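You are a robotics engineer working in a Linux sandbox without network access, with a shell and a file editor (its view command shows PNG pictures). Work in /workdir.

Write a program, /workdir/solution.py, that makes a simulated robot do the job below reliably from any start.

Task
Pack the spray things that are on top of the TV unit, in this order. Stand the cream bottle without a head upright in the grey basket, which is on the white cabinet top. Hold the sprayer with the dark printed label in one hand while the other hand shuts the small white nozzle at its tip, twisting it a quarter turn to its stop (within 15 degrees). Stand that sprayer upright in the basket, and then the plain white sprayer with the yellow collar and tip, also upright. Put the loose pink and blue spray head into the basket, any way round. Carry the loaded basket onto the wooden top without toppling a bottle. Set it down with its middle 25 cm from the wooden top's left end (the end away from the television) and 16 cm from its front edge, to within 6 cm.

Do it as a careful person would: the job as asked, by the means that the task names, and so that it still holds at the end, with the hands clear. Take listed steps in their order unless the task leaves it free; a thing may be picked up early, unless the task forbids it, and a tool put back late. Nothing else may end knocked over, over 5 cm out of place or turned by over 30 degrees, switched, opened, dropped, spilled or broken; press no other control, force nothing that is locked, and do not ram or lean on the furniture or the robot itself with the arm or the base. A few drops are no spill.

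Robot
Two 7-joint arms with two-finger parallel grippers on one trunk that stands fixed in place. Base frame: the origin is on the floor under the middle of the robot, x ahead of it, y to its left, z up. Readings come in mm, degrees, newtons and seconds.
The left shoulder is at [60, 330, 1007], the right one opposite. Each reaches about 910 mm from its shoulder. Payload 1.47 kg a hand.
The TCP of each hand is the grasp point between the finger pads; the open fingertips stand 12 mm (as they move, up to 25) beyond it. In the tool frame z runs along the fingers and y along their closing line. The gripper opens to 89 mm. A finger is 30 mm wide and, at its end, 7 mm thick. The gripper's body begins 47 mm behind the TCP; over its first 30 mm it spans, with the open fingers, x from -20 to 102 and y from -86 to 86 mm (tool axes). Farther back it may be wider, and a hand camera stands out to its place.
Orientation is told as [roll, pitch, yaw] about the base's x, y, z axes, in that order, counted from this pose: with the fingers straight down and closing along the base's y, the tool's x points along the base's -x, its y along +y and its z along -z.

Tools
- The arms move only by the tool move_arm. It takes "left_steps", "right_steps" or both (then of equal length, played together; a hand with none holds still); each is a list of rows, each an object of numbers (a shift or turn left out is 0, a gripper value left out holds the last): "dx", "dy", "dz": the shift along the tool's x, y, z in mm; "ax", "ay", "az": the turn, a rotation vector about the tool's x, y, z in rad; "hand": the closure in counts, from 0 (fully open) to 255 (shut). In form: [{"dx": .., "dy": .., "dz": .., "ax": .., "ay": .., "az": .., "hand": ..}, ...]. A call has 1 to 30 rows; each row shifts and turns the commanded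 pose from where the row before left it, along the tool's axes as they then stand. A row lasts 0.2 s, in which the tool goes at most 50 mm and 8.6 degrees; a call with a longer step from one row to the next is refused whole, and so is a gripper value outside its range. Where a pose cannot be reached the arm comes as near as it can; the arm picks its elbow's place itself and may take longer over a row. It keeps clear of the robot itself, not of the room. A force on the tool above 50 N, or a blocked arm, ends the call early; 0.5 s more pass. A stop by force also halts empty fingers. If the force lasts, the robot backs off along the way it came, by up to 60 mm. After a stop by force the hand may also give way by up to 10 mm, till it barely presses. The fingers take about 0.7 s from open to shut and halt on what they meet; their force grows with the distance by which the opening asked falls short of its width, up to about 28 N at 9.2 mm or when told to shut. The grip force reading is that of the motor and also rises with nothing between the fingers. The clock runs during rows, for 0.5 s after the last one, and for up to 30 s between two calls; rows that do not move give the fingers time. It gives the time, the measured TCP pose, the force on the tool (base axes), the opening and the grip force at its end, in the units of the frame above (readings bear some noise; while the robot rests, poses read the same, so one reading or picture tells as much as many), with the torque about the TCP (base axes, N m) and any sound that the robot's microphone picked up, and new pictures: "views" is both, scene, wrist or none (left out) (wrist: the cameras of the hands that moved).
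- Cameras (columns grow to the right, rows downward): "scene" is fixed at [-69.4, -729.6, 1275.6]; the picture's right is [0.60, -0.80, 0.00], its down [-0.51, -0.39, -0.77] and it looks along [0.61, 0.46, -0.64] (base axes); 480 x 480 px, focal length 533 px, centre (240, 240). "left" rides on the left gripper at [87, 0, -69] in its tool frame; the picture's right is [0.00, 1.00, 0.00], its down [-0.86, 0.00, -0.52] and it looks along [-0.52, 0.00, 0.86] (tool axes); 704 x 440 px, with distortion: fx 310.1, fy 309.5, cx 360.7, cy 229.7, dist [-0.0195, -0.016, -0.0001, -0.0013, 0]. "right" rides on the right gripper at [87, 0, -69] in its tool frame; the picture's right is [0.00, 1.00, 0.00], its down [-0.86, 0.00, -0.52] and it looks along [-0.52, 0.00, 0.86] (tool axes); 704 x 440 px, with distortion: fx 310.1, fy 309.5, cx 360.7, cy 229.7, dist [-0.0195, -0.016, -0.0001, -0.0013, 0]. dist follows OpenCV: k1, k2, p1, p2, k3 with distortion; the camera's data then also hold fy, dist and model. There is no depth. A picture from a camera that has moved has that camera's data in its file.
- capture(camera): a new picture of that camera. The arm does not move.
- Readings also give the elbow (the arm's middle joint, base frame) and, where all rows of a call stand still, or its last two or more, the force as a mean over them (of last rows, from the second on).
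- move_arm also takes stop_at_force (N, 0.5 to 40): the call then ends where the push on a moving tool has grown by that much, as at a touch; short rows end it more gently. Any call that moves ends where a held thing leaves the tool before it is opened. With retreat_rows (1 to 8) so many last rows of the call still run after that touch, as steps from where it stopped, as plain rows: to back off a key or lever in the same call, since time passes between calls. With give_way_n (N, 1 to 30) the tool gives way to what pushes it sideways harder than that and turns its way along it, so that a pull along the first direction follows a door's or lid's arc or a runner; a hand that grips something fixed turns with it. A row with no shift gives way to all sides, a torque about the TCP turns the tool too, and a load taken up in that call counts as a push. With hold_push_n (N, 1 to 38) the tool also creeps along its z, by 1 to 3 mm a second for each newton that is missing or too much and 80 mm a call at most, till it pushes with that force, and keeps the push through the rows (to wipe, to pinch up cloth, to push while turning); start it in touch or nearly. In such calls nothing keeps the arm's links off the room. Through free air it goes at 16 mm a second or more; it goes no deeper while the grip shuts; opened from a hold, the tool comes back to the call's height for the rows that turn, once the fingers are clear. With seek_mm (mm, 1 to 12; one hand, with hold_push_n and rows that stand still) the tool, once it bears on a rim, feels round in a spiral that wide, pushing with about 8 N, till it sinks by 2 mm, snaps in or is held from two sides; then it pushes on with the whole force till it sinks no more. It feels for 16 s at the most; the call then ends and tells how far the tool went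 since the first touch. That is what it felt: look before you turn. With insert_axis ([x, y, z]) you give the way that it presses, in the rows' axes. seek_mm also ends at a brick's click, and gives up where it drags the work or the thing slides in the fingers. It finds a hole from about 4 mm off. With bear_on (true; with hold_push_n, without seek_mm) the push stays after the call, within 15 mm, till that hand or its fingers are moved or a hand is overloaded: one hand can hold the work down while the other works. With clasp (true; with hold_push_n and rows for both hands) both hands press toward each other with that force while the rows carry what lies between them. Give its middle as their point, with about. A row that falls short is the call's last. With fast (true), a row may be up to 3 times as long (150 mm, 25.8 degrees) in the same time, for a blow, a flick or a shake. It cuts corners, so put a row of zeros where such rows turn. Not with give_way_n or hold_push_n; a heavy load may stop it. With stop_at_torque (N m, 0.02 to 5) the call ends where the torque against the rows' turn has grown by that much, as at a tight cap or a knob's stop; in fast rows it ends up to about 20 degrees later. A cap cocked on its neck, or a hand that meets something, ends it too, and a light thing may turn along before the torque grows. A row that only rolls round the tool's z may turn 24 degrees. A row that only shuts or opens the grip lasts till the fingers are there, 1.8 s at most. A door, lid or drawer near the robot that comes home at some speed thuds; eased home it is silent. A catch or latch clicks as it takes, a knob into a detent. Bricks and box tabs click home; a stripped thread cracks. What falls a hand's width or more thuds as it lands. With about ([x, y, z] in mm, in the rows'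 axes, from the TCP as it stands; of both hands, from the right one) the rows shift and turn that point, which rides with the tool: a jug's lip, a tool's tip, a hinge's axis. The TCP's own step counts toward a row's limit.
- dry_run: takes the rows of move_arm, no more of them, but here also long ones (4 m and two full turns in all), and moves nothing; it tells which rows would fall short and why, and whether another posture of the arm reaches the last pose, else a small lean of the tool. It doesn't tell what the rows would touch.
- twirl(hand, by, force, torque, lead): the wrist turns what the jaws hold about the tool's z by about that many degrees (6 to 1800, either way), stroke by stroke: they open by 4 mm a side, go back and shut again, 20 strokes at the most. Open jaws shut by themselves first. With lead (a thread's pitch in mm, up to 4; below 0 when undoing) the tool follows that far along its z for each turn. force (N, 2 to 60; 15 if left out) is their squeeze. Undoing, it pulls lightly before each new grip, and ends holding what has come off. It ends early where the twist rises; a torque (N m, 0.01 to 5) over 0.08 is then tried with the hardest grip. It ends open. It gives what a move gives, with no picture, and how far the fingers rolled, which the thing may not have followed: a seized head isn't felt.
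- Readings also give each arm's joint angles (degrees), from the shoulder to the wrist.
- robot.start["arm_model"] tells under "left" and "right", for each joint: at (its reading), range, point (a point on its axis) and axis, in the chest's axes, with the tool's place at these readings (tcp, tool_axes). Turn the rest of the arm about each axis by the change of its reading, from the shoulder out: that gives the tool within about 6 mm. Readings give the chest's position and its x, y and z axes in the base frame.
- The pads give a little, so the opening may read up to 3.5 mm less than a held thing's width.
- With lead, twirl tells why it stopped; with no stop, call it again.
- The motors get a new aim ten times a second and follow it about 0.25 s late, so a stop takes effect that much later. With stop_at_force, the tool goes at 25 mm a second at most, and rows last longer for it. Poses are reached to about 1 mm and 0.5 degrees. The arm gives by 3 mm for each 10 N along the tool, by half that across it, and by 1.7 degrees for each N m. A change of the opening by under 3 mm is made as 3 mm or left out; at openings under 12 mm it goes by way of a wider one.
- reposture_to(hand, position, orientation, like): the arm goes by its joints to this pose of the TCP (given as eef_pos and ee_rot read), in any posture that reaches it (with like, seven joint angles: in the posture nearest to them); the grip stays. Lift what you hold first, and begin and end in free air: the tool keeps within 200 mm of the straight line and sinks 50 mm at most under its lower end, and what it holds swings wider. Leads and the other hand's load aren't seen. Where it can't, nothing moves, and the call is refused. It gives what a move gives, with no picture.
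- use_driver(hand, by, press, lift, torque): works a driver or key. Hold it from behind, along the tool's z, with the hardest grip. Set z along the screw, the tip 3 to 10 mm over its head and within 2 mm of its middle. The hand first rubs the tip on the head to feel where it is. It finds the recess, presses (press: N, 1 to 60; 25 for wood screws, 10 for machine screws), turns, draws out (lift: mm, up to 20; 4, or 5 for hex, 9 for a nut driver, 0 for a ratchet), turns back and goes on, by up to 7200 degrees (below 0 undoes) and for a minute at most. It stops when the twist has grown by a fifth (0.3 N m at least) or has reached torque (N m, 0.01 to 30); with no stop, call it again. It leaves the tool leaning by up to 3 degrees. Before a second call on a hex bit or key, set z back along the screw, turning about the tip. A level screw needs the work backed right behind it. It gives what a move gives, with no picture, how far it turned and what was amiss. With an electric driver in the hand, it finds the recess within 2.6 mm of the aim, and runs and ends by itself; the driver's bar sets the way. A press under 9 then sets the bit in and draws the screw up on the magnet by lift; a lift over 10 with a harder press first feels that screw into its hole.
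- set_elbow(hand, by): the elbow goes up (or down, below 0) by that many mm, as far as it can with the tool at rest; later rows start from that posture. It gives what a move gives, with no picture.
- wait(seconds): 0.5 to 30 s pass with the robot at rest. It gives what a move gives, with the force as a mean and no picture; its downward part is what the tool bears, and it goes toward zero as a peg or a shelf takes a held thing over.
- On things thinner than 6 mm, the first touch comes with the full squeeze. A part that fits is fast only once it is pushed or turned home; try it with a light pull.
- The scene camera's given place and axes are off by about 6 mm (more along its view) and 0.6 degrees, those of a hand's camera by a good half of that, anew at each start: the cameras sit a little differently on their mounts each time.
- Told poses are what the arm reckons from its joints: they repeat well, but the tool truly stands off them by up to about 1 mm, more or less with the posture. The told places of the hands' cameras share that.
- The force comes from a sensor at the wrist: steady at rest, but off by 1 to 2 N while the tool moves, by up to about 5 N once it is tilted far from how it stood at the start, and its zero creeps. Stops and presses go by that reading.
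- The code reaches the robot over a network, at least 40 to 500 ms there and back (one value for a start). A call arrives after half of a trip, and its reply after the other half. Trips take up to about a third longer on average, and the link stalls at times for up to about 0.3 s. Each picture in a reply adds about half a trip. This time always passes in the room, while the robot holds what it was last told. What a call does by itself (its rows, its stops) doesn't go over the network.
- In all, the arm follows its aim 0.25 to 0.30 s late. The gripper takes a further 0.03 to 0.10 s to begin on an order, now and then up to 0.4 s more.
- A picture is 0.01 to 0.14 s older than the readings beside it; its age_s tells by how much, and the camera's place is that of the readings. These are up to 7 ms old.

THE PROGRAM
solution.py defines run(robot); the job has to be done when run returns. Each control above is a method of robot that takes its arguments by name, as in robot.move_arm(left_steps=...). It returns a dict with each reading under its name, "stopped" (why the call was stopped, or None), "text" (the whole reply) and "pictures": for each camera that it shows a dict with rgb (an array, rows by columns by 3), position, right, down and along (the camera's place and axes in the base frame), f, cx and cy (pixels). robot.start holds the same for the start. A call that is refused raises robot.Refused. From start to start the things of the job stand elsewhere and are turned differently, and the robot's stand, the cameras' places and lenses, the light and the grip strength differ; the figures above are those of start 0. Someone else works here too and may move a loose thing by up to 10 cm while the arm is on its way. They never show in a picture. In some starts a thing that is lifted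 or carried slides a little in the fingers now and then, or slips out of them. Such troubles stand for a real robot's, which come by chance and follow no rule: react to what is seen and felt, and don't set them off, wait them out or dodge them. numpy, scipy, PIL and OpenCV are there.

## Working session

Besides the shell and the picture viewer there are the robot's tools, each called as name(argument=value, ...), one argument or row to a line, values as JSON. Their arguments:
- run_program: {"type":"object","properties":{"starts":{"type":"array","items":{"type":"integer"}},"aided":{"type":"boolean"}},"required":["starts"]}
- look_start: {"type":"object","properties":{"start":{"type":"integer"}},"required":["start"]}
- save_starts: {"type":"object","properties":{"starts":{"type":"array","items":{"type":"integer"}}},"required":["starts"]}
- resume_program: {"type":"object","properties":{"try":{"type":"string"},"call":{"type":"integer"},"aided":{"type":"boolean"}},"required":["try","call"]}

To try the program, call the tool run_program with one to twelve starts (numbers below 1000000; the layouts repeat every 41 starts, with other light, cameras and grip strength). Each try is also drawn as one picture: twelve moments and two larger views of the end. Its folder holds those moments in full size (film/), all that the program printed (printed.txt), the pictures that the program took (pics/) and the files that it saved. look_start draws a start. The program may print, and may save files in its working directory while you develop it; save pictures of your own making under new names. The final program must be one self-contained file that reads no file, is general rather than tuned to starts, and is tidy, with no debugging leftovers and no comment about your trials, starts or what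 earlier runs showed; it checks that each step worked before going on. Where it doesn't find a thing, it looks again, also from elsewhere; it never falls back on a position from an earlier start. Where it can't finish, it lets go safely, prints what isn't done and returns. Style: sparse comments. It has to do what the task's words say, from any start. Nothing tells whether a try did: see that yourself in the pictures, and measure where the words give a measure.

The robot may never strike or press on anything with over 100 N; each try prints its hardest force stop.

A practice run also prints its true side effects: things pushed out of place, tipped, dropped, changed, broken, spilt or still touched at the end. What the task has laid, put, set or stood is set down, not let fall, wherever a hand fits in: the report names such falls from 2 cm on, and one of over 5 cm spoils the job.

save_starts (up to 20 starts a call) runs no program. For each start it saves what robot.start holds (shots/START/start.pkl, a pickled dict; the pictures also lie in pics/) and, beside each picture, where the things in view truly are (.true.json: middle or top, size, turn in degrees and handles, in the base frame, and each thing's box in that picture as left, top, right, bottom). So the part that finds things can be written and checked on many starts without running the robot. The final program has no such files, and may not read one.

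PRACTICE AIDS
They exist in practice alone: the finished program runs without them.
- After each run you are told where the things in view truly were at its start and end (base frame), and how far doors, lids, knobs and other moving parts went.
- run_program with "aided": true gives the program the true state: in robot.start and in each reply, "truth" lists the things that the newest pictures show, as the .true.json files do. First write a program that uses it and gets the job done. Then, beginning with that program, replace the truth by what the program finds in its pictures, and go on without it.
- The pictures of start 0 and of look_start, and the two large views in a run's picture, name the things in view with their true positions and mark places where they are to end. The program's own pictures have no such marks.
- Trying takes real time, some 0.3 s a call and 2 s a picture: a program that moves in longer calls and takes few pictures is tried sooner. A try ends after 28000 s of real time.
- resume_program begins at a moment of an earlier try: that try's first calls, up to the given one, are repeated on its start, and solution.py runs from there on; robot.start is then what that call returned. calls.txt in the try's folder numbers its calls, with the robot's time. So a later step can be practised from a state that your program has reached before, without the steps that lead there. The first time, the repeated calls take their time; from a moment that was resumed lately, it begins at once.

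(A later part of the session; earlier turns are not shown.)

```bash
cd /workdir && cat dev/p7_arm.py
```

```text
# ---------------------------------------------------------------- arms

OPEN = 88.9
SIGHT = MOUNT.R @ unit([0, -0.12, 1])


@dataclass
class Load:
    name: str
    hold: Pose
    way: np.ndarray
    width: float
    spheres: np.ndarray


class Arm:
    def __init__(self, robot, readings, scene, side):
        self.robot, self.readings, self.scene, self.side = robot, readings, scene, side
        chest = Pose(readings["chest position"], np.array(readings["chest axes"]).T)
        self.kinematics = Kinematics(readings["arm_model"][side], chest)
        self.other = self.load = None
        self.mount_shift, self.finger_views = np.zeros(3), []

    def read(self, name):
        return np.array(self.readings[f"{self.side}_{name}"], float)

    @property
    def pose(self):
        return Pose(self.read("eef_pos"), Rotation.from_euler("xyz", self.read("ee_rot"), True).as_matrix() @ DOWNWARD)

    @property
    def opening(self):
        return float(self.read("opening"))

    def call(self, control, **arguments):
        try:
            reply = getattr(self.robot, control)(**arguments)
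        except self.robot.Refused as refusal:
            raise Mishap(f"the {self.side} arm was refused a move: {refusal}") from None
        self.readings.update(reply)
        return reply

    def links(self, q):
        """The tool's poses, and spheres round the forearm and wrist."""
        tool, points, axes = self.kinematics.forward(np.atleast_2d(q))
        wrist, forearm = points[:, 4:5], self.kinematics.sense * axes[:, 4:5]
        centres = np.concatenate([wrist - forearm * np.array([90, 170, 250, 330.0])[:, None], points[:, 3:4],
                                  wrist + axes[:, 5:6] * np.array([-40, 40.0])[:, None]], 1)
        return tool, np.concatenate([centres, np.full(centres.shape[:2] + (1,), 64.0)], -1)

    def body(self, q):
        tool, links = self.links(q)
        spheres = hand_spheres(self.opening)
        if self.load:
            spheres = np.r_[spheres, placed(self.load.hold, self.load.spheres)]
        return tool, np.concatenate([placed(tool, spheres), links], 1)

    def gap(self, q):
        tool, body = self.body(q)
        other = self.other.body(self.other.read("joint angles"))[1][0]
        apart = (cdist(body[..., :3].reshape(-1, 3), other[:, :3]) - other[:, 3]).min(1).reshape(body.shape[:2])
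        return tool, np.minimum(self.scene.gap(body), (apart - body[..., 3]).min(1))

    def assess(self, stops, spheres, costs=0.0, skip=(), limit=120):
        """For each row of tool poses in stops, the cost of passing through them and the posture at the first."""
        costs = costs + np.zeros(len(stops[0]))
        for stop in stops:
            wrist = stop.backed(247).p
            costs[(norm(wrist - self.kinematics.shoulder) > 725) | (wrist[:, 0] < 200) | (stop.tilt < 100)] = np.inf
        chosen, gap = cheapest(costs, 8000), np.inf
        for stop in sorted(stops, key=lambda each: each.p[:, 2].mean()):
            gap = np.minimum(gap, self.scene.gap(placed(stop[chosen], spheres), skip))
            chosen, gap = chosen[gap > 0], gap[gap > 0]
        reach = np.max([norm(stop[chosen].backed(247).p - self.kinematics.shoulder) for stop in stops], 0)
        costs[chosen] += crowding(gap)
        chosen = chosen[cheapest(costs[chosen] + 4 * ramp(reach, 630, 725) ** 2, limit)]
        total, postures = np.full(len(costs), np.inf), np.zeros((len(costs), 7))
        if len(chosen):
            q, strain = self.kinematics.postures(stops[0][chosen])
            postures[chosen] = q
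            for stop in stops:
                q, reached = self.kinematics.solve(stop[chosen], q, rounds=14)
                cramped = self.kinematics.strain(q) + crowding(self.scene.gap(self.links(q)[1]))
                strain = np.maximum(strain, np.where(reached, cramped, np.inf))
            total[chosen] = costs[chosen] + strain
        return total, postures

    def effort(self, postures):
        return np.abs(postures - self.read("joint angles")).max(-1) / 120

    def leg_is_clear(self, start, end):
        shares = np.linspace(0, 1, 6 + int(np.abs(end - start).max() / 2.5))
        tool, gap = self.gap(start + shares[:, None] * (end - start))
        gone = np.r_[0, np.cumsum(norm(np.diff(tool.p, axis=0)))]
        needed = np.minimum(20, np.minimum(gap[0] + 0.1 * gone, gap[-1] + 0.1 * (gone[-1] - gone)) - 3)
        astray = norm(tool.p - (tool.p[0] + shares[:, None] * (tool.p[-1] - tool.p[0]))).max()
        tipped = angle_between(tool.R @ tool.R[0, 2], UP)
        return (gap >= needed).all() and astray < 160 and tool.p[:, 2].min() > tool.p[[0, -1], 2].min() - 40 \
            and (not self.load or tipped.max() < tipped[-1] + 25)

    def route(self, end):
        """Postures that lead to the given one with every leg clear of the room and the other arm."""
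        start = self.read("joint angles")
        if self.leg_is_clear(start, end):
            return [end]
        ends = self.links([start, end])[0]
        share, rise, back, inward = grid([0, 0.25, 0.5, 0.75, 1], [10, 80, 170], [0, 90], [0, 90]).T[..., None]
        seeds = start + share * (end - start)
        axes = self.links(seeds)[0].R
        places = ends.p[0] + share * (ends.p[1] - ends.p[0]) + rise * UP - back * axes[..., 2]
        places += inward * unit((self.kinematics.shoulder - places) * [1, 1, 0])
        vias, reached = self.kinematics.solve(Pose(places, axes), seeds, rest=np.zeros(7))
        nodes = np.r_[[start, end], vias[reached & (self.gap(vias)[1] > 20) & (self.kinematics.strain(vias) < 5)]]
        lengths = cdist(nodes, nodes) + 100
        while True:
            before = dijkstra(lengths, indices=1, return_predecessors=True)[1]
            if before[0] < 0:
                raise Mishap(f"the {self.side} arm has no clear way")
            path = [0]
            while path[-1] != 1:
                path.append(before[path[-1]])
            blocked = next((leg for leg in itertools.pairwise(path) if not self.leg_is_clear(*nodes[list(leg)])), None)
            if blocked is None:
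                return nodes[path[1:]]
            lengths[blocked] = lengths[blocked[::-1]] = 0

    def travel(self, goal, posture):
        if norm(self.links(posture)[0].p[0] - goal.p) > 5:
            raise Mishap(f"the {self.side} arm has no posture for its goal")
        distance, angle = self.pose.gap(goal)
        if distance < 35 and angle < 12 and self.effort(posture) < 0.17:
            return self.glide(goal)
        for _ in range(3):
            route = self.route(posture)
            for q, tool in zip(route, [*self.links(route)[0][:-1], goal]):
                angles = Rotation.from_matrix(tool.R @ DOWNWARD).as_euler("xyz", True)
                stopped = self.call("reposture_to", hand=self.side, position=tool.p.tolist(),
                                    orientation=angles.tolist(), like=q.tolist())["stopped"]
                self.check_grip()
                if stopped:
                    raise Mishap(f"the {self.side} arm was stopped: {stopped}")
                if self.effort(q) > 0.13:
                    break
            if self.is_at(goal):
                return None
        raise Mishap(f"the {self.side} arm did not arrive")

    def is_at(self, goal):
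        distance, angle = self.pose.gap(goal)
        return distance < 6 and angle < 3

    def rows(self, waypoints, step):
        rows = []
        for start, end in itertools.pairwise([self.pose, *waypoints]):
            distance, angle = start.gap(end)
            count = max(1, int(np.ceil(max(distance / step, angle / 8))))
            for a, b in itertools.pairwise(start.toward(end, np.arange(count + 1) / count)):
                change = a.inverse @ b
                rows.append(dict(zip(("dx", "dy", "dz", "ax", "ay", "az"), [*change.p.tolist(), *spin(change.R).tolist()])))
        return rows

    def glide(self, *waypoints, step=35, **stops):
        """Moves the tool along straight lines; tells whether a touch ended the move."""
        rows = self.rows(waypoints, step)
        for first in range(0, len(rows), 30):
            stopped = self.call("move_arm", **{f"{self.side}_steps": rows[first:first + 30]}, **stops)["stopped"]
            self.check_grip()
            if stopped and stops:
                return True
            if stopped:
                raise Mishap(f"the {self.side} arm was stopped: {stopped}")
        if not self.is_at(waypoints[-1]):
            raise Mishap(f"the {self.side} arm fell short")
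        return False

    def grip(self, opening):
        if opening == 0 or abs(self.opening - opening) > 3:
            self.call("move_arm", **{f"{self.side}_steps": [{"hand": round(255 * (1 - opening / OPEN))}]})

    @property
    def held(self):
        return self.pose @ self.load.hold

    def take(self, name, way):
        pose = self.scene.poses[name] if name == BASKET else self.scene.poses.pop(name)
        self.load = Load(name, self.pose.inverse @ pose, way, self.opening, padded(SHAPES[name].skin[::2], 2))

    def unload(self):
        name, pose = self.load.name, self.held
        if name != SPRAY_HEAD and pose.tilt < 20:
            ground = self.scene.surface(pose.p) if name == BASKET else self.scene.ground(pose.p)
            pose = level([*pose.p[:2], bearing(pose.R[:, 0])], ground)
        self.scene.put(name, pose)
        self.scene.unsure.add(name)
        self.load = None

    def check_grip(self):
        if self.load and self.opening < min(0.45 * self.load.width, 8):
            name = self.load.name
            self.unload()
            raise Mishap(f"{name} slipped out of the {self.side} hand")

    def view(self, picture):
        plain = View(picture)
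        if self.opening > OPEN - 0.5 and len(self.finger_views) < 3:
            self.finger_views.append(plain)
            self.mount_shift = mount_error(self.finger_views)
        told = plain.pose @ MOUNT.inverse
        half, tip = self.opening / 2, fingertip(self.opening)
        finger = np.array([(x, y, z) for x in (-18, 19) for y, z in (
            (half - 2, tip + 2), (half + 11, tip + 2), (half + 22, -25), (half + 45, -50), (half - 8, -50))])
        view = View(picture, self.mount_shift, [told.apply(finger), told.apply(finger * [1, -1, 1])])
        links = self.other.links(self.other.read("joint angles"))[1][0]
        view.blockers = np.r_[placed(self.other.pose, hand_spheres(self.other.opening)), links]
        return view

    def look(self):
        return self.view(self.call("capture", camera=self.side)["pictures"][self.side])

    def viewpoint(self, target, distance, earlier=(), skip=()):
        """The cost, pose and posture for a look at a point, from another side than the earlier views."""
        heading = bearing(target - self.kinematics.shoulder)
        rows = grid(heading + np.arange(-75, 76, 25), [0, 15, 30, 45, 60], [0, 90, 180, 270], [0, 30, 70, 130])
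        axes = aim(*rows.T[:3])
        sight = axes @ SIGHT
        eyes = target - (distance + rows[:, 3:]) * sight
        costs = (angle_between(sight, -UP) / 28) ** 2 + norm(eyes - self.pose.at(MOUNT.p)) / 600 + rows[:, 3] / 100
        around = target + grid([-30, 0, 30], [-30, 0, 30], [8])
        costs += 5 * self.scene.hides(eyes[:, None], around, skip).mean(1)
        for view in earlier:
            costs += 4 * (1 - ramp(angle_between(sight, target - view.pose.p), 10, 35))
        tools = Pose(eyes - axes @ MOUNT.p, axes)
        costs, postures = self.assess([tools], hand_spheres(OPEN) + [0, 0, 0, 15], costs, limit=40)
        best = np.argmin(costs + self.effort(postures))
        return costs[best] + self.effort(postures[best]), tools[best], postures[best]

    def rise(self):
        """Takes a hand that is down among the things straight up."""
        lacking = ABOVE_THINGS - self.pose.backed(-25).p[2]
        if lacking > 15:
            self.glide(self.pose.shifted(lacking * UP))

    def park(self):
        side = np.sign(self.kinematics.shoulder[1])
        axes = yawed(np.arange(-90, 91, 15)) @ self.pose.R if self.load else aim([15 * side], 10, 180)
        homes = Pose([390, 420 * side, 860], axes)
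        if norm(self.pose.p - homes.p[0]) > 40:
            self.rise()
            postures, strain = self.kinematics.postures(homes)
            best = np.argmin(strain + self.effort(postures))
            self.travel(homes[best], postures[best])
```

```bash
cd /workdir && cat dev/p8_plan.py
```

```text
# ---------------------------------------------------------------- planning

STANDOFF = 75
SLOTS = np.array([[-85, 42, 0], [0, -42, 0], [85, 42, 0]])
TWIST_STROKE = 115


class Grips:
    """Tool poses on a shape that close to one width, each with the way in that leaves the shape untouched."""

    def __init__(self, shape, tools, costs, width, opening, ways=None):
        ways = tools.R[..., 2] if ways is None else ways
        self.width, self.opening, self.spheres = width, opening, hand_spheres(opening, width)
        gap = np.min([(shape.distance(tools.shifted(-back * ways).apply(self.spheres[:, :3])) - self.spheres[:, 3]).min(1)
                      for back in range(0, STANDOFF, 12)], 0)
        shut = placed(tools, hand_spheres(width + 4))
        costs = costs + crowding(gap, 1.5, 8)
        free = np.isfinite(costs) & ((shape.distance(shut[..., :3]) - shut[..., 3]).min(1) > -2.5)
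        self.tools, self.ways, self.costs = tools[free], ways[free], costs[free]

    def as_held(self, load):
        """The one grip that a hand has on its load."""
        grip = copy.copy(self)
        grip.tools, grip.ways = stack([load.hold.inverse]), load.way[None]
        return grip

    def stops(self, scene, name, things, index=0, sway=0):
        """From hovering to the grip on a thing and up to carrying height with it; reversed, they set it down."""
        tools = things @ self.tools[index]
        way = (things.R @ self.ways[index][..., None])[..., 0]
        near = tools.shifted(-STANDOFF * way)
        hover = near.shifted(np.maximum(ABOVE_THINGS - near.backed(-25).p[..., 2:], 0) * UP)
        lift = carrying_height(scene, name, things.p) - things.apply(SHAPES[name].corners[::3])[..., 2].min(-1)
        rising = [tools.shifted(sway + np.multiply.outer(40 + share * (lift - 40), UP)) for share in (0, 0.5, 1)]
        return [hover, near, tools.shifted(-STANDOFF / 2 * way), tools, *rising]


def carrying_height(scene, name, places):
    """Just above the basket's handles, or above all things where a taller one stands near."""
    low = CABINET_TOP + HANDLE_HEIGHT + 38
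    points = np.concatenate([pose.apply(SHAPES[each].skin) for each, pose in scene.poses.items() if each != name])
    tall = points[points[:, 2] > low - 15, :2]
    crowded = norm(places[..., None, :2] - tall).min(-1, initial=FAR) < 70
    return np.where(crowded | (name == SPRAY_HEAD), ABOVE_THINGS - 15, low)


def neck_grips(shape):
    heading, tilt = grid(np.arange(0, 360, 15), [25, 35, 45, 55, 70, 85]).T
    tools = Pose(130 * UP, aim(heading, tilt, 180)).backed(4)
    if shape is BOTTLE:
        return Grips(shape, tools, ((tilt - 38) / 25) ** 2, 37, 66)
    # A sprayer's head would hook the fingers on a slanting way out.
    return Grips(shape, tools, 2 + ((tilt - 42) / 25) ** 2, 37, 66, unit(tools.R[..., 2] * [1, 1, 0]))


def barrel_grips():
    """Grips on the flat sides of a sprayer's head, from behind, with the fingertips clear of its round stem."""
    tilt = np.arange(12.0, 45, 6)
    axes = aim(0, tilt, 180)
    tools = Pose([11, 0, 169] + axes @ [15, 0, -fingertip(19)], axes)
    return Grips(SPRAYER, tools, ((tilt - 28) / 20) ** 2, 19, 52)


def head_grips():
    """Random grips on the loose head: on its tube, collar, flanks and nose, and from its top to under its collar."""
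    rng = np.random.default_rng(0)

    def pinches(centres, closings, depths, width, opening, costs):
        depth, aside = rng.uniform([depths[0], -7], [depths[1], 7], (len(centres), 2)).T
        closings = closings * rng.choice([-1, 1], (len(centres), 1))
        across = unit(np.cross(closings, rng.normal(size=centres.shape)))
        axes = np.stack([across, closings, np.cross(across, closings)], -1)
        tools = Pose(centres + aside[:, None] * across, axes).backed(fingertip(width) - depth)
        return Grips(HEAD, tools, costs + ((depths[1] - depth) / 12) ** 2 + (aside / 9) ** 2, width, opening)

    heights, spokes = rng.uniform(-82, 20, 20000), yawed(rng.uniform(0, 360, 20000))[..., 0]
    tube = np.c_[np.interp(heights, TUBE[::-1, 2], TUBE[::-1, 0]), 0 * heights, heights]
    return [pinches(tube, spokes, (8, 20), 4.4, 38, ramp(-heights, 65, 85)),
            pinches(tube, spokes, (6, 16), 4.4, 22, ramp(-heights, 65, 85) + 2),
            pinches(np.tile([-10, 0, 47], (3000, 1)), spokes[:3000], (7, 20), 33, 56, 0.5),
            pinches(rng.uniform([-15, 0, 80], [30, 0, 84], (2000, 3)), [0, 1, 0], (4, 14), 21.5, 48, 0),
            pinches(np.tile([41, 0, 82], (2000, 1)), UP, (4, 12), 16, 36, 1),
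            pinches(rng.uniform([-20, -10, 66], [0, 10, 66], (3000, 3)), UP, (4, 12), 55, 78, 1.5)]


def rim_grips():
    straight = (np.abs(Basket.outward).max(1) > 0.999) & (Basket.rim[:, 2] < RIM_HEIGHT + 1) | \
        (np.abs(Basket.rim[:, 1]) < 10)
    index, flip, lean, depth = grid(np.flatnonzero(straight), [-1, 1], [-30, -15, 0, 15, 30], [38, 50]).T
    rim, outward = Basket.rim[index.astype(int)], Basket.outward[index.astype(int)]
    down = unit(-UP - FLARE * outward)
    across = unit(outward - FLARE * UP) * flip[:, None]
    axes = np.stack([np.cross(across, down), across, down], -1) @ turn([0, 1, 0], lean)
    tools = Pose(rim - 4 * outward, axes).backed(fingertip(3) - depth)
    return Grips(Basket, tools, (norm(rim[:, :2]) - RIM[1]) / 15 + (lean / 30) ** 2 + (50 - depth) / 15, 3.2, 30)


def all_grips():
    sprayer = [barrel_grips(), neck_grips(SPRAYER)]
    return {CREAM: [neck_grips(BOTTLE)], LABELLED: sprayer, PLAIN: sprayer, SPRAY_HEAD: head_grips(),
            BASKET: [rim_grips()]}


def settled(scene, name, poses):
    """The poses raised or lowered till the thing touches the ground, and the cost of lowering it there."""
    shape = SHAPES[name]
    lowest = poses.apply(shape.corners)[..., 2].min(-1)
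    poses = poses.shifted((scene.ground(poses.p) - lowest)[:, None] * UP)
    gap = np.min([scene.gap(placed(poses.shifted(rise * UP), padded(shape.skin, 0)), (name, "wood", "cabinet"))
                  for rise in (0, 45, 90, 135)], 0)
    return poses, crowding(gap, 2, 10)


def bottle_places(scene, name, shoulder):
    """Upright poses in the basket. Three bottles stand in a zigzag that leaves the middle of the near side free."""
    basket = scene.poses[BASKET]
    inside = basket.local(np.array([scene.poses[each].p for each in scene.contents() if each in BOTTLES and each != name]
                                   ).reshape(-1, 3)) * [1, 1, 0]
    spots = grid(np.linspace(-85, 85, 13), np.linspace(-42, 42, 7), [0])
    costs = np.full(len(spots), np.inf)
    for slots in (SLOTS, -SLOTS):
        free = slots[cdist(slots, inside).min(1, initial=FAR) > 100]
        pattern = 6 * abs(3 - len(inside) - len(free)) + 3 * (basket.R @ slots.sum(0) @ [1, 0.6, 0] > 0)
        for slot in free:
            nearness = (norm(basket.apply(free) - shoulder).max() - norm(basket.at(slot) - shoulder)) / 50
            costs = np.minimum(costs, pattern + nearness + norm(spots - slot) / 10)
    costs = np.where(cdist(spots, inside).min(1, initial=FAR) > 97, np.minimum(costs, 20), np.inf)
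    index, yaw = grid(cheapest(costs, 8), np.arange(0, 360, 15)).T
    poses, extra = settled(scene, name, Pose(basket.apply(spots[index.astype(int)]), yawed(yaw)))
    return poses, costs[index.astype(int)] + extra


def head_attitudes():
    """Turns of the loose head with its tube up, slanting or level, and what each costs."""
    rows = np.r_[grid([0], [0], np.arange(0, 360, 30)), grid(np.arange(0, 360, 45), [25, 50], np.arange(0, 360, 45)),
                 grid(np.arange(0, 360, 20), [88], [0, 90, 180, 270])]
    return aim(rows[:, 0], rows[:, 1], rows[:, 2]), np.minimum(rows[:, 1], 50) / 40


def head_places(scene):
    """Poses of the loose head in the roomiest corners of the basket."""
    floor = scene.poses[BASKET].apply(grid(np.arange(-110, 111, 10), np.arange(-70, 71, 10), [30]))
    spots = peaks(floor, scene.distance(floor, (SPRAY_HEAD, "wood", "cabinet")), [35, 35, 1], 4)
    axes, costs = head_attitudes()
    spot, turned = grid(range(len(spots)), range(len(axes))).astype(int).T
    poses = Pose(spots[spot] - axes[turned] @ [5, 0, 60], axes[turned])
    inside = scene.over_basket(poses.p, 30)
    poses, extra = settled(scene, SPRAY_HEAD, poses[inside])
    return poses, costs[turned[inside]] + extra


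def free_places(scene, name):
    """Poses on the wooden top where a thing can rest to be gripped anew, best where both hands get at it."""
    spots = scene.room.apply(grid([70, 110, 150, 190], np.arange(-70, -500, -40), [WOOD_TOP + 60]))
    room = scene.distance(spots, (name, "wood", "cabinet"))
    costs = 4 * (1 - ramp(room, 50, 120)) + norm(np.abs(spots[:, :2]) + [0, 330]) / 100
    chosen = peaks(np.c_[spots, costs - costs.min()], -costs, [50, 50, 1, FAR], 3)
    axes = yawed(np.arange(0, 360, 15))
    costs = angle_between(axes[..., 0], [0, 1, 0]) / 60 * (name != CREAM)
    if name == SPRAY_HEAD:
        axes, costs = head_attitudes()
    spot, turned = grid(range(len(chosen)), range(len(axes))).astype(int).T
    poses, extra = settled(scene, name, Pose(chosen[spot, :3], axes[turned]))
    return poses, chosen[spot, 3] + costs[turned] + extra


@dataclass
class Plan:
    cost: float = np.inf
    arm: Arm = None
    grips: Grips = None
    index: int = 0
    goal: Pose = None
    posture: np.ndarray = None
    sway: np.ndarray = 0


def best_plan(plans):
    return min(plans, key=lambda plan: plan.cost, default=Plan())


def way_up(scene, name, sway):
    """Spheres on a thing's skin at several stages of being lifted."""
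    stages = [scene.poses[name].shifted(min(rise / 40, 1) * sway + rise * UP) for rise in (20, 40, 70, 100, 140, 180)]
    return placed(stack(stages), padded(SHAPES[name].skin, 0)).reshape(-1, 4)


def ways_to_take(arms, name, families, skip=()):
    """For each arm and kind of grip, a plan that holds the costs and postures of all its grips."""
    scene, skip = arms[0].scene, (name, *skip)
    sways = np.r_[[np.zeros(3)], *(size * yawed(np.arange(0, 360, 45))[..., 0] for size in (12, 25, 50))]
    gaps = [scene.gap(way_up(scene, name, sway), (*skip, "wood", "cabinet")) for sway in sways]
    k = np.argmax(np.minimum(gaps, 35) - norm(sways) / 20)
    plans = []
    for arm, grips in itertools.product(arms, families):
        index = np.arange(len(grips.tools))
        stops = grips.stops(scene, name, scene.poses[name], index, sways[k])
        costs, postures = arm.assess(stops, grips.spheres, grips.costs + 8 * (1 - ramp(gaps[k], -4, 4)), skip)
        plans.append(Plan(costs + arm.effort(postures) / 2, arm, grips, index, None, postures, sways[k]))
    return sorted(plans, key=lambda plan: plan.cost.min())


def plan_transfer(ways, name, goals, goal_costs):
    """The best way to take a thing that also serves to set it down at one of the goals."""
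    best = Plan()
    for way in ways:
        index, goal = grid(cheapest(way.cost, 40), cheapest(goal_costs, 300)).astype(int).T
        if len(index) and way.cost.min() + goal_costs.min() < best.cost:
            stops = way.grips.stops(way.arm.scene, name, goals[goal], index)[::-1]
            total, _ = way.arm.assess(stops, way.grips.spheres, way.cost[index] + goal_costs[goal], (name,))
            k = np.argmin(total)
            if total[k] < best.cost:
                best = Plan(total[k], way.arm, way.grips, index[k], goals[goal[k]], way.posture[index[k]], way.sway)
    return best


def plan_placing(arm, grips, goals, goal_costs):
    usable = cheapest(goal_costs, 300)
    if not len(usable):
        return Plan()
    grips = grips.as_held(arm.load)
    stops = grips.stops(arm.scene, arm.load.name, goals[usable])[::-1]
    costs, postures = arm.assess(stops, grips.spheres, goal_costs[usable])
    k = np.argmin(costs + arm.effort(postures) / 2)
    return Plan(costs[k], arm, grips, 0, goals[usable[k]], postures[k])


def nozzle_tool(roll, back=0.0):
    """The pose on a sprayer of the tool whose fingertips pinch the nozzle."""
    axes = aim(180, angle_between(NOZZLE_AXIS, UP), 180) @ yawed(roll)
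    return Pose(NOZZLE, axes).backed(fingertip(14.5) - 5 + back)


def plan_twist(holder):
    """Where one hand holds the sprayer, and how the other is rolled when it begins to twist."""
    scene, helper, hold = holder.scene, holder.other, holder.load.hold
    side = np.sign(helper.kinematics.shoulder[1])
    stations = scene.room @ level(grid([30, 80, 130], [-60, -140, -220], side * np.array([50, 70, 90, 110])), WOOD_TOP + 45)
    costs = crowding(scene.gap(placed(stations, holder.load.spheres)), 15, 35)
    costs, postures = holder.assess([stations @ hold.inverse], hand_spheres(holder.opening), costs)
    rolls, hand = np.arange(-180, 180, 15), hand_spheres(32, 14.5)
    own, turning = placed(hold.inverse, hand_spheres(holder.opening)), []
    for roll in rolls:
        swept = placed(nozzle_tool(roll + np.linspace(0, TWIST_STROKE, 9)), hand).reshape(-1, 4)
        turning.append((cdist(swept[:, :3], own[:, :3]) - swept[:, 3:] - own[:, 3]).min())
    station, roll = grid(range(len(stations)), range(len(rolls))).astype(int).T
    stops = [stations[station] @ nozzle_tool(rolls[roll] + by, back)
             for by, back in ((0, 60), (0, 0), (TWIST_STROKE / 2, 0), (TWIST_STROKE, 0), (TWIST_STROKE, 60))]
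    total, second = helper.assess(stops, hand, costs[station] + crowding(np.array(turning), 1, 15)[roll], limit=250)
    k = np.argmin(total)
    if not np.isfinite(total[k]):
        raise Mishap("the hands cannot meet at the nozzle")
    return stations[station[k]], postures[station[k]], rolls[roll[k]], second[k]


def basket_path(scene, start, goal):
    """Level poses of the basket from where it stands to a goal, just above the tops and clear of the wall."""
    first, last = scene.room.inverse @ start, scene.room.inverse @ goal
    share = np.linspace(0, 1, 13)
    yaws = bearing(first.R[:, 0]) + wrap(bearing(last.R[:, 0]) - bearing(first.R[:, 0])) * ramp(share, 0.2, 0.9)
    places = first.p + ramp(share, 0.1, 1)[:, None] * (last.p - first.p)
    places[:, 2] = max(first.p[2], last.p[2]) + 24
    deepest = WALL - 35 - (Basket.rim @ yawed(yaws)[:, 0].T).max(0)
    places[1:-1, 0] = np.minimum(places[1:-1, 0], deepest[1:-1])
    return scene.room @ Pose(places, yawed(yaws))


def roomier_places(arms, name, families):
    """Poses of the basket on the cabinet that leave a hand room to take a thing, and what taking it then costs."""
    scene = arms[0].scene
    basket, riders = scene.poses[BASKET], (BASKET, *scene.contents())
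    yaw = bearing((scene.room.inverse @ basket).R[:, 0])
    rows = grid([30, 60, 95], np.arange(140, 400, 25), yaw + np.arange(-90, 91, 15))
    goals = scene.room @ level(rows, CABINET_TOP)
    free = scene.gap(placed(goals, padded(Basket.skin, 0)), (*riders, "cabinet")) > 12
    goals, rows = goals[free], rows[free]
    others = [each for each in (*scene.poses, *scene.furniture) if each not in riders]
    ways, costs = ways_to_take(arms, name, families, riders), np.full(len(goals), np.inf)
    for way in ways[:3]:
        for k in cheapest(way.cost, 24)[::3]:
            stops = stack(way.grips.stops(scene, name, scene.poses[name], k, way.sway))
            swept = np.r_[placed(stops, way.grips.spheres).reshape(-1, 4), way_up(scene, name, way.sway)[::3]]
            costs = np.minimum(costs, way.cost[k] + crowding(scene.gap(placed(basket @ goals.inverse, swept), others), 8, 30))
    distance, angle = basket.gap(goals)
    order = cheapest(costs + distance / 150 + angle / 60 + np.maximum(60 - rows[:, 0], 0) / 40, 3)
    return goals[order], costs[order].max(initial=0) if len(order) else np.inf


def plan_carry(arms, grips, goals):
    """The best grip on the rim with which one arm can carry the basket to one of the goals."""
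    scene, plans = arms[0].scene, []
    start, riders = scene.poses[BASKET], (BASKET, *scene.contents())
    index = np.arange(len(grips.tools))
    hover, near, _, tools = grips.stops(scene, BASKET, start, index)[:4]
    costs = grips.costs + crowding(np.min([scene.gap(placed(stop, grips.spheres), (BASKET,)) for stop in (
        hover, near, tools.backed(50), tools.backed(25), tools)], 0))
    for arm, goal in itertools.product(arms, goals):
        path = basket_path(scene, start, goal)
        passing = scene.gap(placed(path[2:], padded(Basket.skin, 0)), (*riders, SPRAY_HEAD, "wood", "cabinet")).min()
        extra = abs(wrap(bearing(goal.R[:, 0]) - bearing(start.R[:, 0]))) / 90 + crowding(passing, 3, 15)
        stops = [hover, tools, *(pose @ grips.tools for pose in path[::2]), *grips.stops(scene, BASKET, goal, index)[3::-3]]
        total, postures = arm.assess(stops, grips.spheres, costs + extra, riders, limit=60)
        k = np.argmin(total)
        plans.append(Plan(total[k], arm, grips, k, goal, postures[k]))
    return best_plan(plans)
```

```bash
cd /workdir && cat dev/p9_things.py dev/spy.py dev/spy2.py dev/show.sh dev/qs.py dev/data.py
```

```text
# ---------------------------------------------------------------- fitting outlines

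BODY, NOZZLE_HOLE = np.array([0, 0, 40.0]), NOZZLE + 7 * NOZZLE_AXIS


def outline_score(scene, name, pose, views, sigma, shape=None):
    """A score for poses near the given one: how well the outlines in sight fall on the pictures' edges."""
    traces, length, plain = [], 0, "red" if scene.over_basket(pose.p) else "pale"
    for view in views:
        points, ahead, owners = (shape or SHAPES[name]).outline(pose, view, 4 + sigma)
        shown = view.shows(pose.apply(points))
        shown[shown] = ~scene.hides(view.pose.p, pose.apply(points[shown]), (name,))
        hues = np.where(np.isin(owners, ("yellow", "pink", "blue", "rim")), owners, plain)
        weights = 300 / norm(pose.apply(points) - view.pose.p)
        length += shown.sum() * (4 + sigma)
        for hue in np.unique(hues[shown]):
            traces.append((view, hue, *(each[shown & (hues == hue)] for each in (points, ahead, weights))))
    total = 15 + sum(trace[-1].sum() for trace in traces)

    def score(poses):
        return sum((view.edges(poses.apply(points), poses.apply(ahead), sigma, hue) @ weights
                    for view, hue, points, ahead, weights in traces), np.zeros(poses.p.shape[:-1])) / total

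    return score, length


def fit(scene, name, pose, views, pivot, spread, sigmas=(3, 1.2, 0), shape=None):
    """The pose that best matches the views, within a spread of shifts (mm) and turns (degrees) of a pivot's frame."""
    start, spread, row = pivot.inverse @ pose, np.array(spread) + 1e-6, np.zeros(6)

    def moved(rows):
        return pivot @ Pose(rows[..., :3], Rotation.from_rotvec(rows[..., 3:], True).as_matrix()) @ start

    for stage, sigma in enumerate(sigmas):
        score, _ = outline_score(scene, name, moved(row), views, sigma, shape)
        row, _ = search(lambda rows: score(moved(rows)) * (1 + sigma / 2) - 0.004 * norm(rows / spread) ** 2,
                        row, spread / 2 ** stage, rounds=7, count=24 * np.sum(spread > 0.01))
    return moved(row), float(score(moved(row)))


def fit_resting(scene, name, pose, views, reach=8, **options):
    if name == BASKET:
        return fit(scene, name, pose, views, Pose(pose.p, np.eye(3)), [reach, reach, 0, 0, 0, reach / 3], **options)
    if name in BOTTLES and pose.tilt < 1:
        return fit(scene, name, pose, views, Pose(pose.p, np.eye(3)), [reach, reach, 0, 0, 0, reach], **options)
    pivot = Pose(pose.at(HEAD_WEIGHT), np.eye(3))
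    return fit(scene, name, pose, views, pivot, [reach, reach, reach / 3, 4, 4, reach], **options)


def fit_held(scene, load, tool, views):
    """Where a thing is between the fingers, which let it slide and swing in their plane but hardly out of it."""
    spread = np.array([6, 2, 6, 8, 12, 8] if load.name == SPRAY_HEAD else [4, 1.2, 4, 1.5, 6, 3])
    pads = tool.backed(-10)
    swings = pads @ Pose(np.zeros(3), turn([0, 1, 0], spread[4] * np.array([0, -2, 2]))) @ pads.inverse
    fits = [fit(scene, load.name, pose, views, pads, spread, (6, 2.5, 0.8)) for pose in swings @ tool @ load.hold]
    return fits[np.argmax([quality + 0.05 * (k == 0) for k, (_, quality) in enumerate(fits)])]


def nozzle_hole(sprayer, near_view, facing_view):
    """The dark hole in the nozzle's tip, from two views; where they do not agree, where it is expected."""
    expected, rays = sprayer.at(NOZZLE_HOLE), []
    for view in (near_view, facing_view):
        scale = view.focal[0] / norm(expected - view.pose.p)
        offsets = grid(*[np.arange(-9 * scale, 9 * scale, 0.5)] * 2)
        pixels, ring = view.project(expected) + offsets, (0.8 * scale + 1.8) * yawed(np.arange(0, 360, 30))[:, :2, 0]
        darkness = view.read("light", pixels[:, None] + ring).min(1) - view.read("light", pixels)
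        rays.append(view.rays(pixels[np.argmax(darkness - norm(offsets) / scale / 300)])[0])
    depths = np.linalg.lstsq(np.c_[rays[0], -rays[1]], facing_view.pose.p - near_view.pose.p, rcond=None)[0]
    first, second = near_view.pose.p + depths[0] * rays[0], facing_view.pose.p + depths[1] * rays[1]
    return second if norm(first - second) < 3 and norm(second - expected) < 12 else expected


def basket_score(views, poses, sigma):
    """How well the rim, the lattice wall and the plain floor of the basket match at these poses."""
    rim, ahead, _ = Basket.outline(None, None, 18)
    out = np.cross(ahead - rim, UP)
    lattice, normals = basket_loop(42, 4, step=25)
    floor = grid(np.linspace(-110, 110, 5), [-65, 0, 65], [BASKET_FLOOR])
    total, wall = 0, poses.apply(lattice)
    for view in views:
        total += 2 * view.edges(poses.apply(rim), poses.apply(ahead), sigma).mean(1)
        outer, inner = (view.read("light", view.project(poses.apply(rim + by * out)), 1.5) for by in (9, -9))
        total += 0.5 * np.clip((outer - inner) / 0.25, -1, 1).mean(1)
        facing = ramp(np.sum(unit(wall - view.pose.p) * ((normals - FLARE * UP) @ poses.inverse.R), -1), 0.1, 0.4)
        total += 1.5 * (facing * view.read("texture", view.project(wall))).mean(1)
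        total -= view.read("texture", view.project(poses.apply(floor))).mean(1) / 2
    return total


def find_basket(scene, views, spots, yaws):
    """The basket's pose near the best of the given spots and yaws."""
    def posed(rows):
        return level(rows, scene.surface(rows))

    spots = spots[scene.room.local(spots)[:, 0] < WALL - RIM[1] + 15]
    rows = np.c_[np.repeat(spots[:, :2], len(yaws), 0), np.tile(yaws, len(spots))]
    starts = peaks(rows, in_batches(lambda part: basket_score(views, posed(part), 5), rows), [25, 25, 12], 6)
    fits = [search(lambda part: basket_score(views, posed(part), 2), row, [8, 8, 4], count=70) for row in starts]
    row = max(fits, key=lambda each: each[1])[0]
    if BASKET in scene.poses:
        before = bearing(scene.poses[BASKET].R[:, 0])
        row[2] = before + wrap(row[2] - before, 180)
    return fit_resting(scene, BASKET, posed(row), views, 3, sigmas=(1.2, 0))


def body_spots(scene, views, spots, count):
    """The spots where a pale round body seems to stand out most."""
    spots = spots + (scene.ground(spots) + BODY[2] - spots[:, 2])[:, None] * UP
    spokes, total, weight = yawed(np.arange(0, 360, 22.5))[..., 0], 0, 0.7
    for view in views:
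        sight = unit(spots - view.pose.p)
        across = unit(np.cross(sight, view.pose.R[:, 1]))[:, None]
        ring = spokes[:, :1] * across + spokes[:, 1:2] * np.cross(sight[:, None], across)
        inner, outer = (view.project(spots[:, None] + radius * ring) for radius in (34, 60))
        shown = view.read("visible", inner, 2) * view.read("visible", outer, 2)
        total += (shown * np.clip((view.read("pale", inner, 2) - view.read("pale", outer, 2)) / 0.3, -1, 1)).mean(1)
        weight += shown.mean(1)
    return peaks(spots, total / weight, [55, 55, FAR], count)


def find_body(scene, name, views, spot):
    """A bottle without its head at a spot: upright if that matches well, else leaning or lying."""
    best = fit_resting(scene, name, Pose(spot - BODY, np.eye(3)), views, shape=BOTTLE)
    if best[1] < 0.42:
        heading, tilt = grid(np.arange(0, 360, 24), [45, 90]).T
        axes = yawed(heading) @ turn([0, 1, 0], tilt)
        poses = Pose(spot - axes @ BODY + 5 * UP, axes)
        poses = sorted(poses, key=lambda pose: -outline_score(scene, name, pose, views, 6, BOTTLE)[0](pose))
        fallen = max((fit_resting(scene, name, pose, views, 12, shape=BOTTLE) for pose in poses[:4]), key=lambda each: each[1])
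        best = fallen if fallen[1] > best[1] + 0.12 and fallen[0].tilt > 12 else best
    return best


def colour_votes(pose, views):
    """Whether a sprayer's collar and tip would be yellow at this pose: 1 for yes, -1 for no, 0 out of sight."""
    votes = []
    for part, enough in ((rod(COLLAR, UP, [(-5, 14), (5, 14)]), 0.2), (rod(NOZZLE, NOZZLE_AXIS, [(-2, 3), (2, 3)], 6), 0.4)):
        points = pose.apply(part)
        yellow = np.concatenate([view.read("yellow", view.project(points))[view.shows(points)] for view in views])
        votes.append(2 * ramp(yellow.mean(), enough / 5, enough) - 1 if len(yellow) > len(part) / 2 else 0)
    return votes


def find_bottles(scene, views, spots, names):
    """Poses for those of the named bottles that the views show."""
    for name in BOTTLES:
        if name in scene.poses:
            spots = spots[norm((spots - scene.poses[name].at(BODY))[:, :2]) > 70]
    claims = {name: [] for name in names}
    for spot in body_spots(scene, views, spots, len(names) + 3):
        body, quality = find_body(scene, names[0], views, spot)
        if quality < 0.3 or outline_score(scene, names[0], body, views, 0, BOTTLE)[1] < 220:
            continue
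        turns = body @ Pose(np.zeros(3), yawed(np.arange(0, 360, 10)))
        scores = [outline_score(scene, LABELLED, pose, views, 1.5, SPRAYER_TOP) for pose in turns]
        sprayer = turns[np.argmax([score(pose) * length for pose, (score, length) in zip(turns, scores)])]
        collar, tip = colour_votes(sprayer, views)
        name = CREAM if collar < -0.3 else None if collar < 0.3 or abs(tip) < 0.3 else PLAIN if tip > 0 else LABELLED
        if name in names:
            pose, quality = fit_resting(scene, name, body if name == CREAM else sprayer, views, 4, sigmas=(1.5, 0))
            claims[name].append((quality + 0.15 * (pose.tilt < 1), pose))
    found = {}
    for name, rivals in claims.items():
        best, pose = max(rivals, key=lambda claim: claim[0], default=(0, None))
        if best > 0.46 and all(best > quality + 0.12 or norm(other.p - pose.p) < 40 for quality, other in rivals):
            found[name] = pose
    return found


def pink_spot(scene, views, spots):
    """The spot that looks pinkest, if any looks pink."""
    spots = spots + (scene.ground(spots) + 30 - spots[:, 2])[:, None] * UP
    pinkness = np.zeros(len(spots))
    for view in views:
        pink = np.sqrt(view.read("pink", view.project(spots), 8))
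        # A label's print may look pink too, so what lies behind a bottle does not count.
        pinkness[pink > 0.05] += pink[pink > 0.05] * ~scene.hides(view.pose.p, spots[pink > 0.05], (BASKET, *FURNITURE))
    return spots[np.argmax(pinkness)] if pinkness.max() > 0.15 else None


def head_score(scene, views, spot):
    """A score for poses of the loose head near a spot: its colours must cover what shows of them, and no more."""
    clues = []
    for view in views:
        distance = norm(spot - view.pose.p)
        pixels = grid(np.arange(4, view.size[1], 8), np.arange(4, view.size[0], 8))[:, ::-1]
        points = view.pose.p + distance * view.rays(pixels)
        clear = view.shows(points) & (norm(points - spot) < 190)
        clear[clear] = ~scene.hides(view.pose.p, points[clear], (SPRAY_HEAD, *FURNITURE))
        view.maps["clear", 0] = cv2.resize(clear.reshape(view.size[::-1] // 8).astype(np.float32), view.size)
        for hue, other in (("pink", "blue"), ("blue", "pink")):
            found = np.argwhere(view.map(hue) > 0.8)[:, ::-1].astype(np.float32)
            found = found[norm(found - view.project(spot)) < 75 * view.focal[0] / distance]
            amount = min(1, len(found) * (distance / view.focal[0]) ** 2 / 300)
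            clues.append((view, hue, other, found[::len(found) // 24 + 1], amount, distance / view.focal[0]))
    tube, skin = lines(TUBE[1:], step=8), padded(HEAD.corners[::5], 0)

    def score(poses, sigma):
        total = 0
        for view, hue, other, found, amount, scale in clues:
            pixels = view.project(poses.apply(HEAD.cores[hue])).astype(np.float32)
            own = np.maximum(view.read(hue, pixels, sigma), 0.6 * view.read(other, pixels, sigma))
            total += (own - (1 - own) * view.read("clear", pixels) - 0.5 * own).mean(1) / 2
            if len(found):
                misses = np.sqrt(((pixels[:, None] - found[:, None]) ** 2).sum(-1).min(-1)) * scale
                total -= amount * ramp(misses, 4, 25).mean(1)
        for view in views:
            total += np.maximum(view.edges(poses.apply(tube[0]), poses.apply(tube[1]), 1.5 + sigma), 0).mean(1)
        return total / len(views) - ramp(np.abs(scene.gap(placed(poses, skin), (SPRAY_HEAD,))), 4, 40)

    return score


def find_head(scene, views, spot):
    score, middle = head_score(scene, views, spot), np.array([5, 0, 66])

    def posed(rows, axes=np.eye(3)):
        axes = Rotation.from_rotvec(rows[..., 3:], True).as_matrix() @ axes
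        return Pose(rows[..., :3] - axes @ middle, axes)

    rng = np.random.default_rng(0)
    rows = np.c_[spot + rng.normal(0, 10, (4000, 3)), Rotation.random(4000, rng).as_rotvec(True)]
    scores = in_batches(lambda part: score(posed(part), 4), rows, 500)
    fits = []
    for row in peaks(rows, scores, [FAR] * 3 + [35] * 3, 10):
        axes = posed(row).R
        row, value = search(lambda part: score(posed(part, axes), 2), [*row[:3], 0, 0, 0], [9] * 3 + [16] * 3, count=90)
        fits.append((value, posed(row, axes)))
    fits = [fit_resting(scene, SPRAY_HEAD, pose, views, 5) for _, pose in sorted(fits, key=lambda each: -each[0])[:4]]
    return max(fits, key=lambda each: each[1] + score(stack([each[0]]), 0)[0])


import pickle, time, traceback, builtins
np.set_printoptions(precision=1, suppress=True, linewidth=190)
LOG = open('log.txt', 'w')
def log(*a): builtins.print(*a, file=LOG, flush=True)
def print(*a): log('>>', *a); builtins.print(*a)
OBS = []
def sprayer_truth(T, body, nozzle):
    b, n = T.get(body), T.get(nozzle)
    if not b: return None
    if not n: return None
    a, d = unit(n['axis']), np.array(n['centre']) - b['centre']
    R = Rotation.align_vectors([a, unit(d)], [NOZZLE_AXIS, unit(NOZZLE - [0, 0, 77.5])], [1, 3])[0].as_matrix()
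    return Pose(np.array(b['centre']) - R @ [0, 0, 77.5], R)
def truths(things):
    T = {t['name']: t for t in things}; P = {}
    c = T.get('spray bottle')
    if c and c['tilt'] < 12: P[CREAM] = Pose(np.array(c['centre']) - [0, 0, 77.5], np.eye(3))
    elif c and c['tilt'] > 80:
        R = yawed(c['yaw']) @ turn([0, 1, 0], 90); P[CREAM] = Pose(np.array(c['centre']) - R @ [0, 0, 77.5], R)
    for name, body, nozzle in ((LABELLED, 'garden sprayer', 'triggerless white spray head nozzle'), (PLAIN, 'triggerless sprayer', 'triggerless yellow-tipped spray head nozzle')):
        p = sprayer_truth(T, body, nozzle)
        if p is not None: P[name] = p
    b = T.get('basket')
    if b: P[BASKET] = Pose(np.array(b['centre']) - [0, 0, 53.5], yawed(b['yaw']))
    h, n, t = (T.get('pink and blue spray head' + k) for k in ('', ' nozzle', ' trigger'))
    if h and n:
        Z = np.array(n['centre']) - h['centre'] - 43.5 * unit(n['axis']); X = unit(n['axis'])
        Z = unit(Z - X * (X @ Z)); P[SPRAY_HEAD] = Pose(h['centre'], np.c_[X, np.cross(Z, X), Z])
    return P, T
class Spy:
    def __init__(s, robot):
        s.robot, s.start, s.Refused, s.n, s.P, s.T, s.job = robot, robot.start, robot.Refused, 0, {}, {}, None
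        s.note(robot.start)
    def note(s, r):
        P, T = truths([t for t in r.get('truth', []) if not (t['name'] == 'basket' and t['centre'][2] > 700)]); s.P.update(P); s.T.update(T); s.fresh = P if r.get('pictures') else s.fresh
        if s.job is None: Spy.it = s
        for cam, pic in (r.get('pictures') or {}).items():
            if cam == 'scene': continue
            o = dict(n=s.n, cam=cam, truth=T, opening=r.get(cam + '_opening'), stack=[f.name for f in traceback.extract_stack()[-9:-3]])
            if s.job:
                a = s.job.arms[cam == 'right']
                o.update(opening=a.opening, load=a.load and (a.load.name, a.load.hold.p, a.load.hold.R), poses={k: (v.p, v.R) for k, v in s.job.scene.poses.items()},
                         other=a.other.load and (a.other.load.name, a.other.held.p, a.other.held.R), room=s.job.scene.room and s.job.scene.room.p)
            OBS.append(o); pickle.dump(OBS, open('obs.pkl', 'wb'))
    def __getattr__(s, control):
        def call(**k):
            who = [f.name for f in traceback.extract_stack()[-6:-1] if f.name not in ('call', 'repeat', 'work', 'run', 'run_job')]
            try: r = getattr(s.robot, control)(**k)
            except s.Refused as e:
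                log('REFUSED', control, e); raise
            s.n += 1; s.note(r)
            h = k.get('hand') or k.get('camera') or ('left' if 'left_steps' in k else 'right' if 'right_steps' in k else None)
            if h is None: log(s.n, 'wait', *(np.array(r[x + '_moment']) * 1000 for x in ('left', 'right')), *(np.array(r[x + '_contact_force']) for x in ('left', 'right')), r['left_opening'], r['right_opening'])
            elif control == 'capture': log(s.n, 'look', h[0], '/'.join(who))
            else:
                off = np.abs(np.array(k['like']) - r[h + '_joint angles']).max().round() if 'like' in k else ''
                log(s.n, 't%d' % r['time'], h[0], '/'.join(who[-3:]), np.array(r[h + '_eef_pos']), 'F', np.array(r[h + '_contact_force']), 'o', r[h + '_opening'], off, r['stopped'] or '', r.get('sound') or '')
            return r
        return call
run_job = run
def run(robot):
    spy = Spy(robot); init = Job.__init__; close_on = Job.close_on
    def spy_init(job, r):
        init(job, r); spy.job = job; job.lookout.spy = spy
    def spy_close(job, name, plan):
        t = job.scene.poses[name] @ plan.grips.tools[plan.index]
        log('PLAN', name, plan.arm.side, 'w', plan.grips.width, 'cost %.1f heading %d tilt %d' % (plan.cost, bearing(t.R[:, 2]), 180 - t.tilt), 'goal', plan.goal.p, 'tilt %d' % plan.goal.tilt, 'sway', plan.sway)
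        return close_on(job, name, plan)
    Job.__init__, Job.close_on = spy_init, spy_close
    t0 = time.process_time()
    try: run_job(spy)
    except Exception:
        log(traceback.format_exc()); builtins.print('CRASH')
    log('cpu', time.process_time() - t0)
def err(name, pose):
    t = Spy.it.P.get(name)
    if name == SPRAY_HEAD and 'pink and blue spray head' in Spy.it.T: return 'e%.1f t%d' % (norm(pose.p - Spy.it.T['pink and blue spray head']['centre']), pose.tilt) + ('/%d' % pose.gap(t)[1] if t is not None else '')
    if t is None: return 'at %s t%d' % (pose.p, pose.tilt)
    return 'e%.1f' % norm(pose.p - t.p) + ('/%d' % abs(wrap(pose.gap(t)[1], 180 if name == BASKET else 360)) if name != CREAM else '') + (' t%d' % pose.tilt if pose.tilt > 1 else '')
def short(n): return n.split()[1][:4]
def wrapped(owner, name, after):
    f = owner[name] if isinstance(owner, dict) else getattr(owner, name)
    def g(*a, **k):
        r = f(*a, **k); after(r, *a); return r
    owner.__setitem__(name, g) if isinstance(owner, dict) else setattr(owner, name, g)
wrapped(Lookout, 'match', lambda r, s, n, v: r and log('   match', short(n), 'q%.2f' % r[1], err(n, r[0]), 'moved %.0f' % norm(r[0].p - s.scene.poses[n].p)))
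wrapped(Lookout, 'detect', lambda r, s, n, v: log('   DETECT', short(n), r, *[short(k) + ' ' + err(k, p) for k, p in s.scene.poses.items()]))
wrapped(globals(), 'find_head', lambda r, *a: log('   DETECT head q%.2f' % r[1], err(SPRAY_HEAD, r[0])))
wrapped(globals(), 'find_room', lambda r, *a: log('   room q%.2f' % r[1], r[0].p, r[0].p[:2] - (np.array(Spy.it.T['wooden tv unit top']['top'])[:2] + [-160, 281]) if 'wooden tv unit top' in Spy.it.T else ''))
wrapped(globals(), 'fit_held', lambda r, sc, l, t, v: log('   hold', short(l.name), 'q%.2f' % r[1], err(l.name, r[0]), 'change', np.array(r[0].gap(t @ l.hold))))
wrapped(globals(), 'nozzle_hole', lambda r, p, *a: log('   hold hole', r - p.at(NOZZLE_HOLE)))
#!/bin/bash
# the notable lines of runs' logs
for d in "$@"; do echo "== $d"; grep -E "PLAN|DETECT|>>|MOVED|hold|off |REFUSED|Trace|Error|File|cpu|stopped \(|thud|ERR|close_on/grip.* o [0-9]\.|pinch_nozzle/grip" $d/log.txt | sed -E 's/  */ /g; s/(\.[0-9])[0-9]+/\1/g; s/the //g; s/pink and blue spray //; s/spy_close\///' | cut -c1-${W:-150}; done
import sys,re,numpy as np
S={}
for d in sys.argv[1:]:
    for l in open(d+'/log.txt'):
        m=re.match(r'\s+match (\w+) q(\S+) (?:e([\d.]+))?',l)
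        if m: S.setdefault(m[1],[]).append((float(m[2]),float(m[3] or 0),d[-6:]))
for k,v in S.items(): a=np.array([x[:2] for x in v]); print(k,len(v),'q',np.percentile(a[:,0],[0,3,10,50]).round(2),'e',np.percentile(a[:,1],[50,90,100]).round(1),sorted(v)[:3])
# recorded hand-camera pictures with truth
exec(open('/workdir/dev/off.py').read())
_s=open('dev/spy.py').read(); exec(_s[_s.index('def sprayer_truth'):_s.index('class Spy')])
class O: pass
class NoArm:
    opening=80; pose=Pose([0,0,-2000],np.eye(3))
    def read(s,k): return 0
    def links(s,q): return 0,np.zeros((1,0,4))
O.other=NoArm(); O.finger_views=[0]*3
def hidden_fingers(pic,w):
    a=O(); a.opening=w; a.mount_shift=np.zeros(3); return a
def records(run):
    obs=pickle.load(open(f'runs/{run}/obs.pkl','rb')); out=[]; shift={}; P={}
    for cam in('left','right'):
        files=sorted(glob.glob(f'runs/{run}/pics/*_{cam}.png'),key=lambda f:int(os.path.basename(f).split('_')[0])); mine=[o for o in obs if o['cam']==cam]
        assert len(files)>=len(mine),(len(files),len(mine))
        for o,f in zip(mine,files): o['file']=f[:-4]
        shift[cam]=mount_error([View(load(o['file'])) for o in mine if o['opening']>85][:2])
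    for o in obs:
        r=O(); r.other=r.load=None; r.__dict__.update(o); a=O(); a.opening=o['opening']; a.mount_shift=shift[o['cam']]
        r.view=Arm.view(a,load(o['file'])); r.run=run; r.view.tool=View(load(o['file'])).pose@MOUNT.inverse
        T={k:v for k,v in o['truth'].items() if not(k=='basket' and v['centre'][2]>700)}
        r.true=truths(T.values())[0]; r.why='/'.join(x for x in o['stack'] if x not in('call','repeat','work','run','note','look','pack','spy_close','pick'))
        r.believed={k:Pose(*v) for k,v in o.get('poses',{}).items()}; out.append(r)
    for a,b in zip(out,out[1:]):
        if a.why.endswith('shut_nozzle') and b.why.endswith('shut_nozzle') and a.load: b.view.blockers=placed(a.view.tool,hand_spheres(a.opening))
    return out
def scene_of(R,r):
    sc=Scene(); sc.room=Pose([x.room for x in R if getattr(x,'room',None) is not None][0],np.eye(3))
    sc.poses={k:r.true.get(k,v) for k,v in {**r.true,**r.believed}.items() if v.p[2]<750}
    if getattr(r,'load',None) and r.load[0]!=BASKET: sc.poses.pop(r.load[0],0)
    return sc
def label(im,t): cv2.putText(im,t,(4,16),0,.55,(0,255,255),2); return im
def bright(v): return np.clip(v.rgb*(215/np.percentile(v.rgb,98)),0,255).astype(np.uint8)
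if __name__=='__main__' and sys.argv[0].endswith('data.py'):
    R=records(sys.argv[1]); a,b=map(int,sys.argv[2:4])
    tile([label(cv2.resize(bright(r.view),None,fx=.55,fy=.55,interpolation=cv2.INTER_AREA),'%d %s %s'%(r.n,r.cam[0],r.why[-22:])) for r in R[a:b]],4)
```

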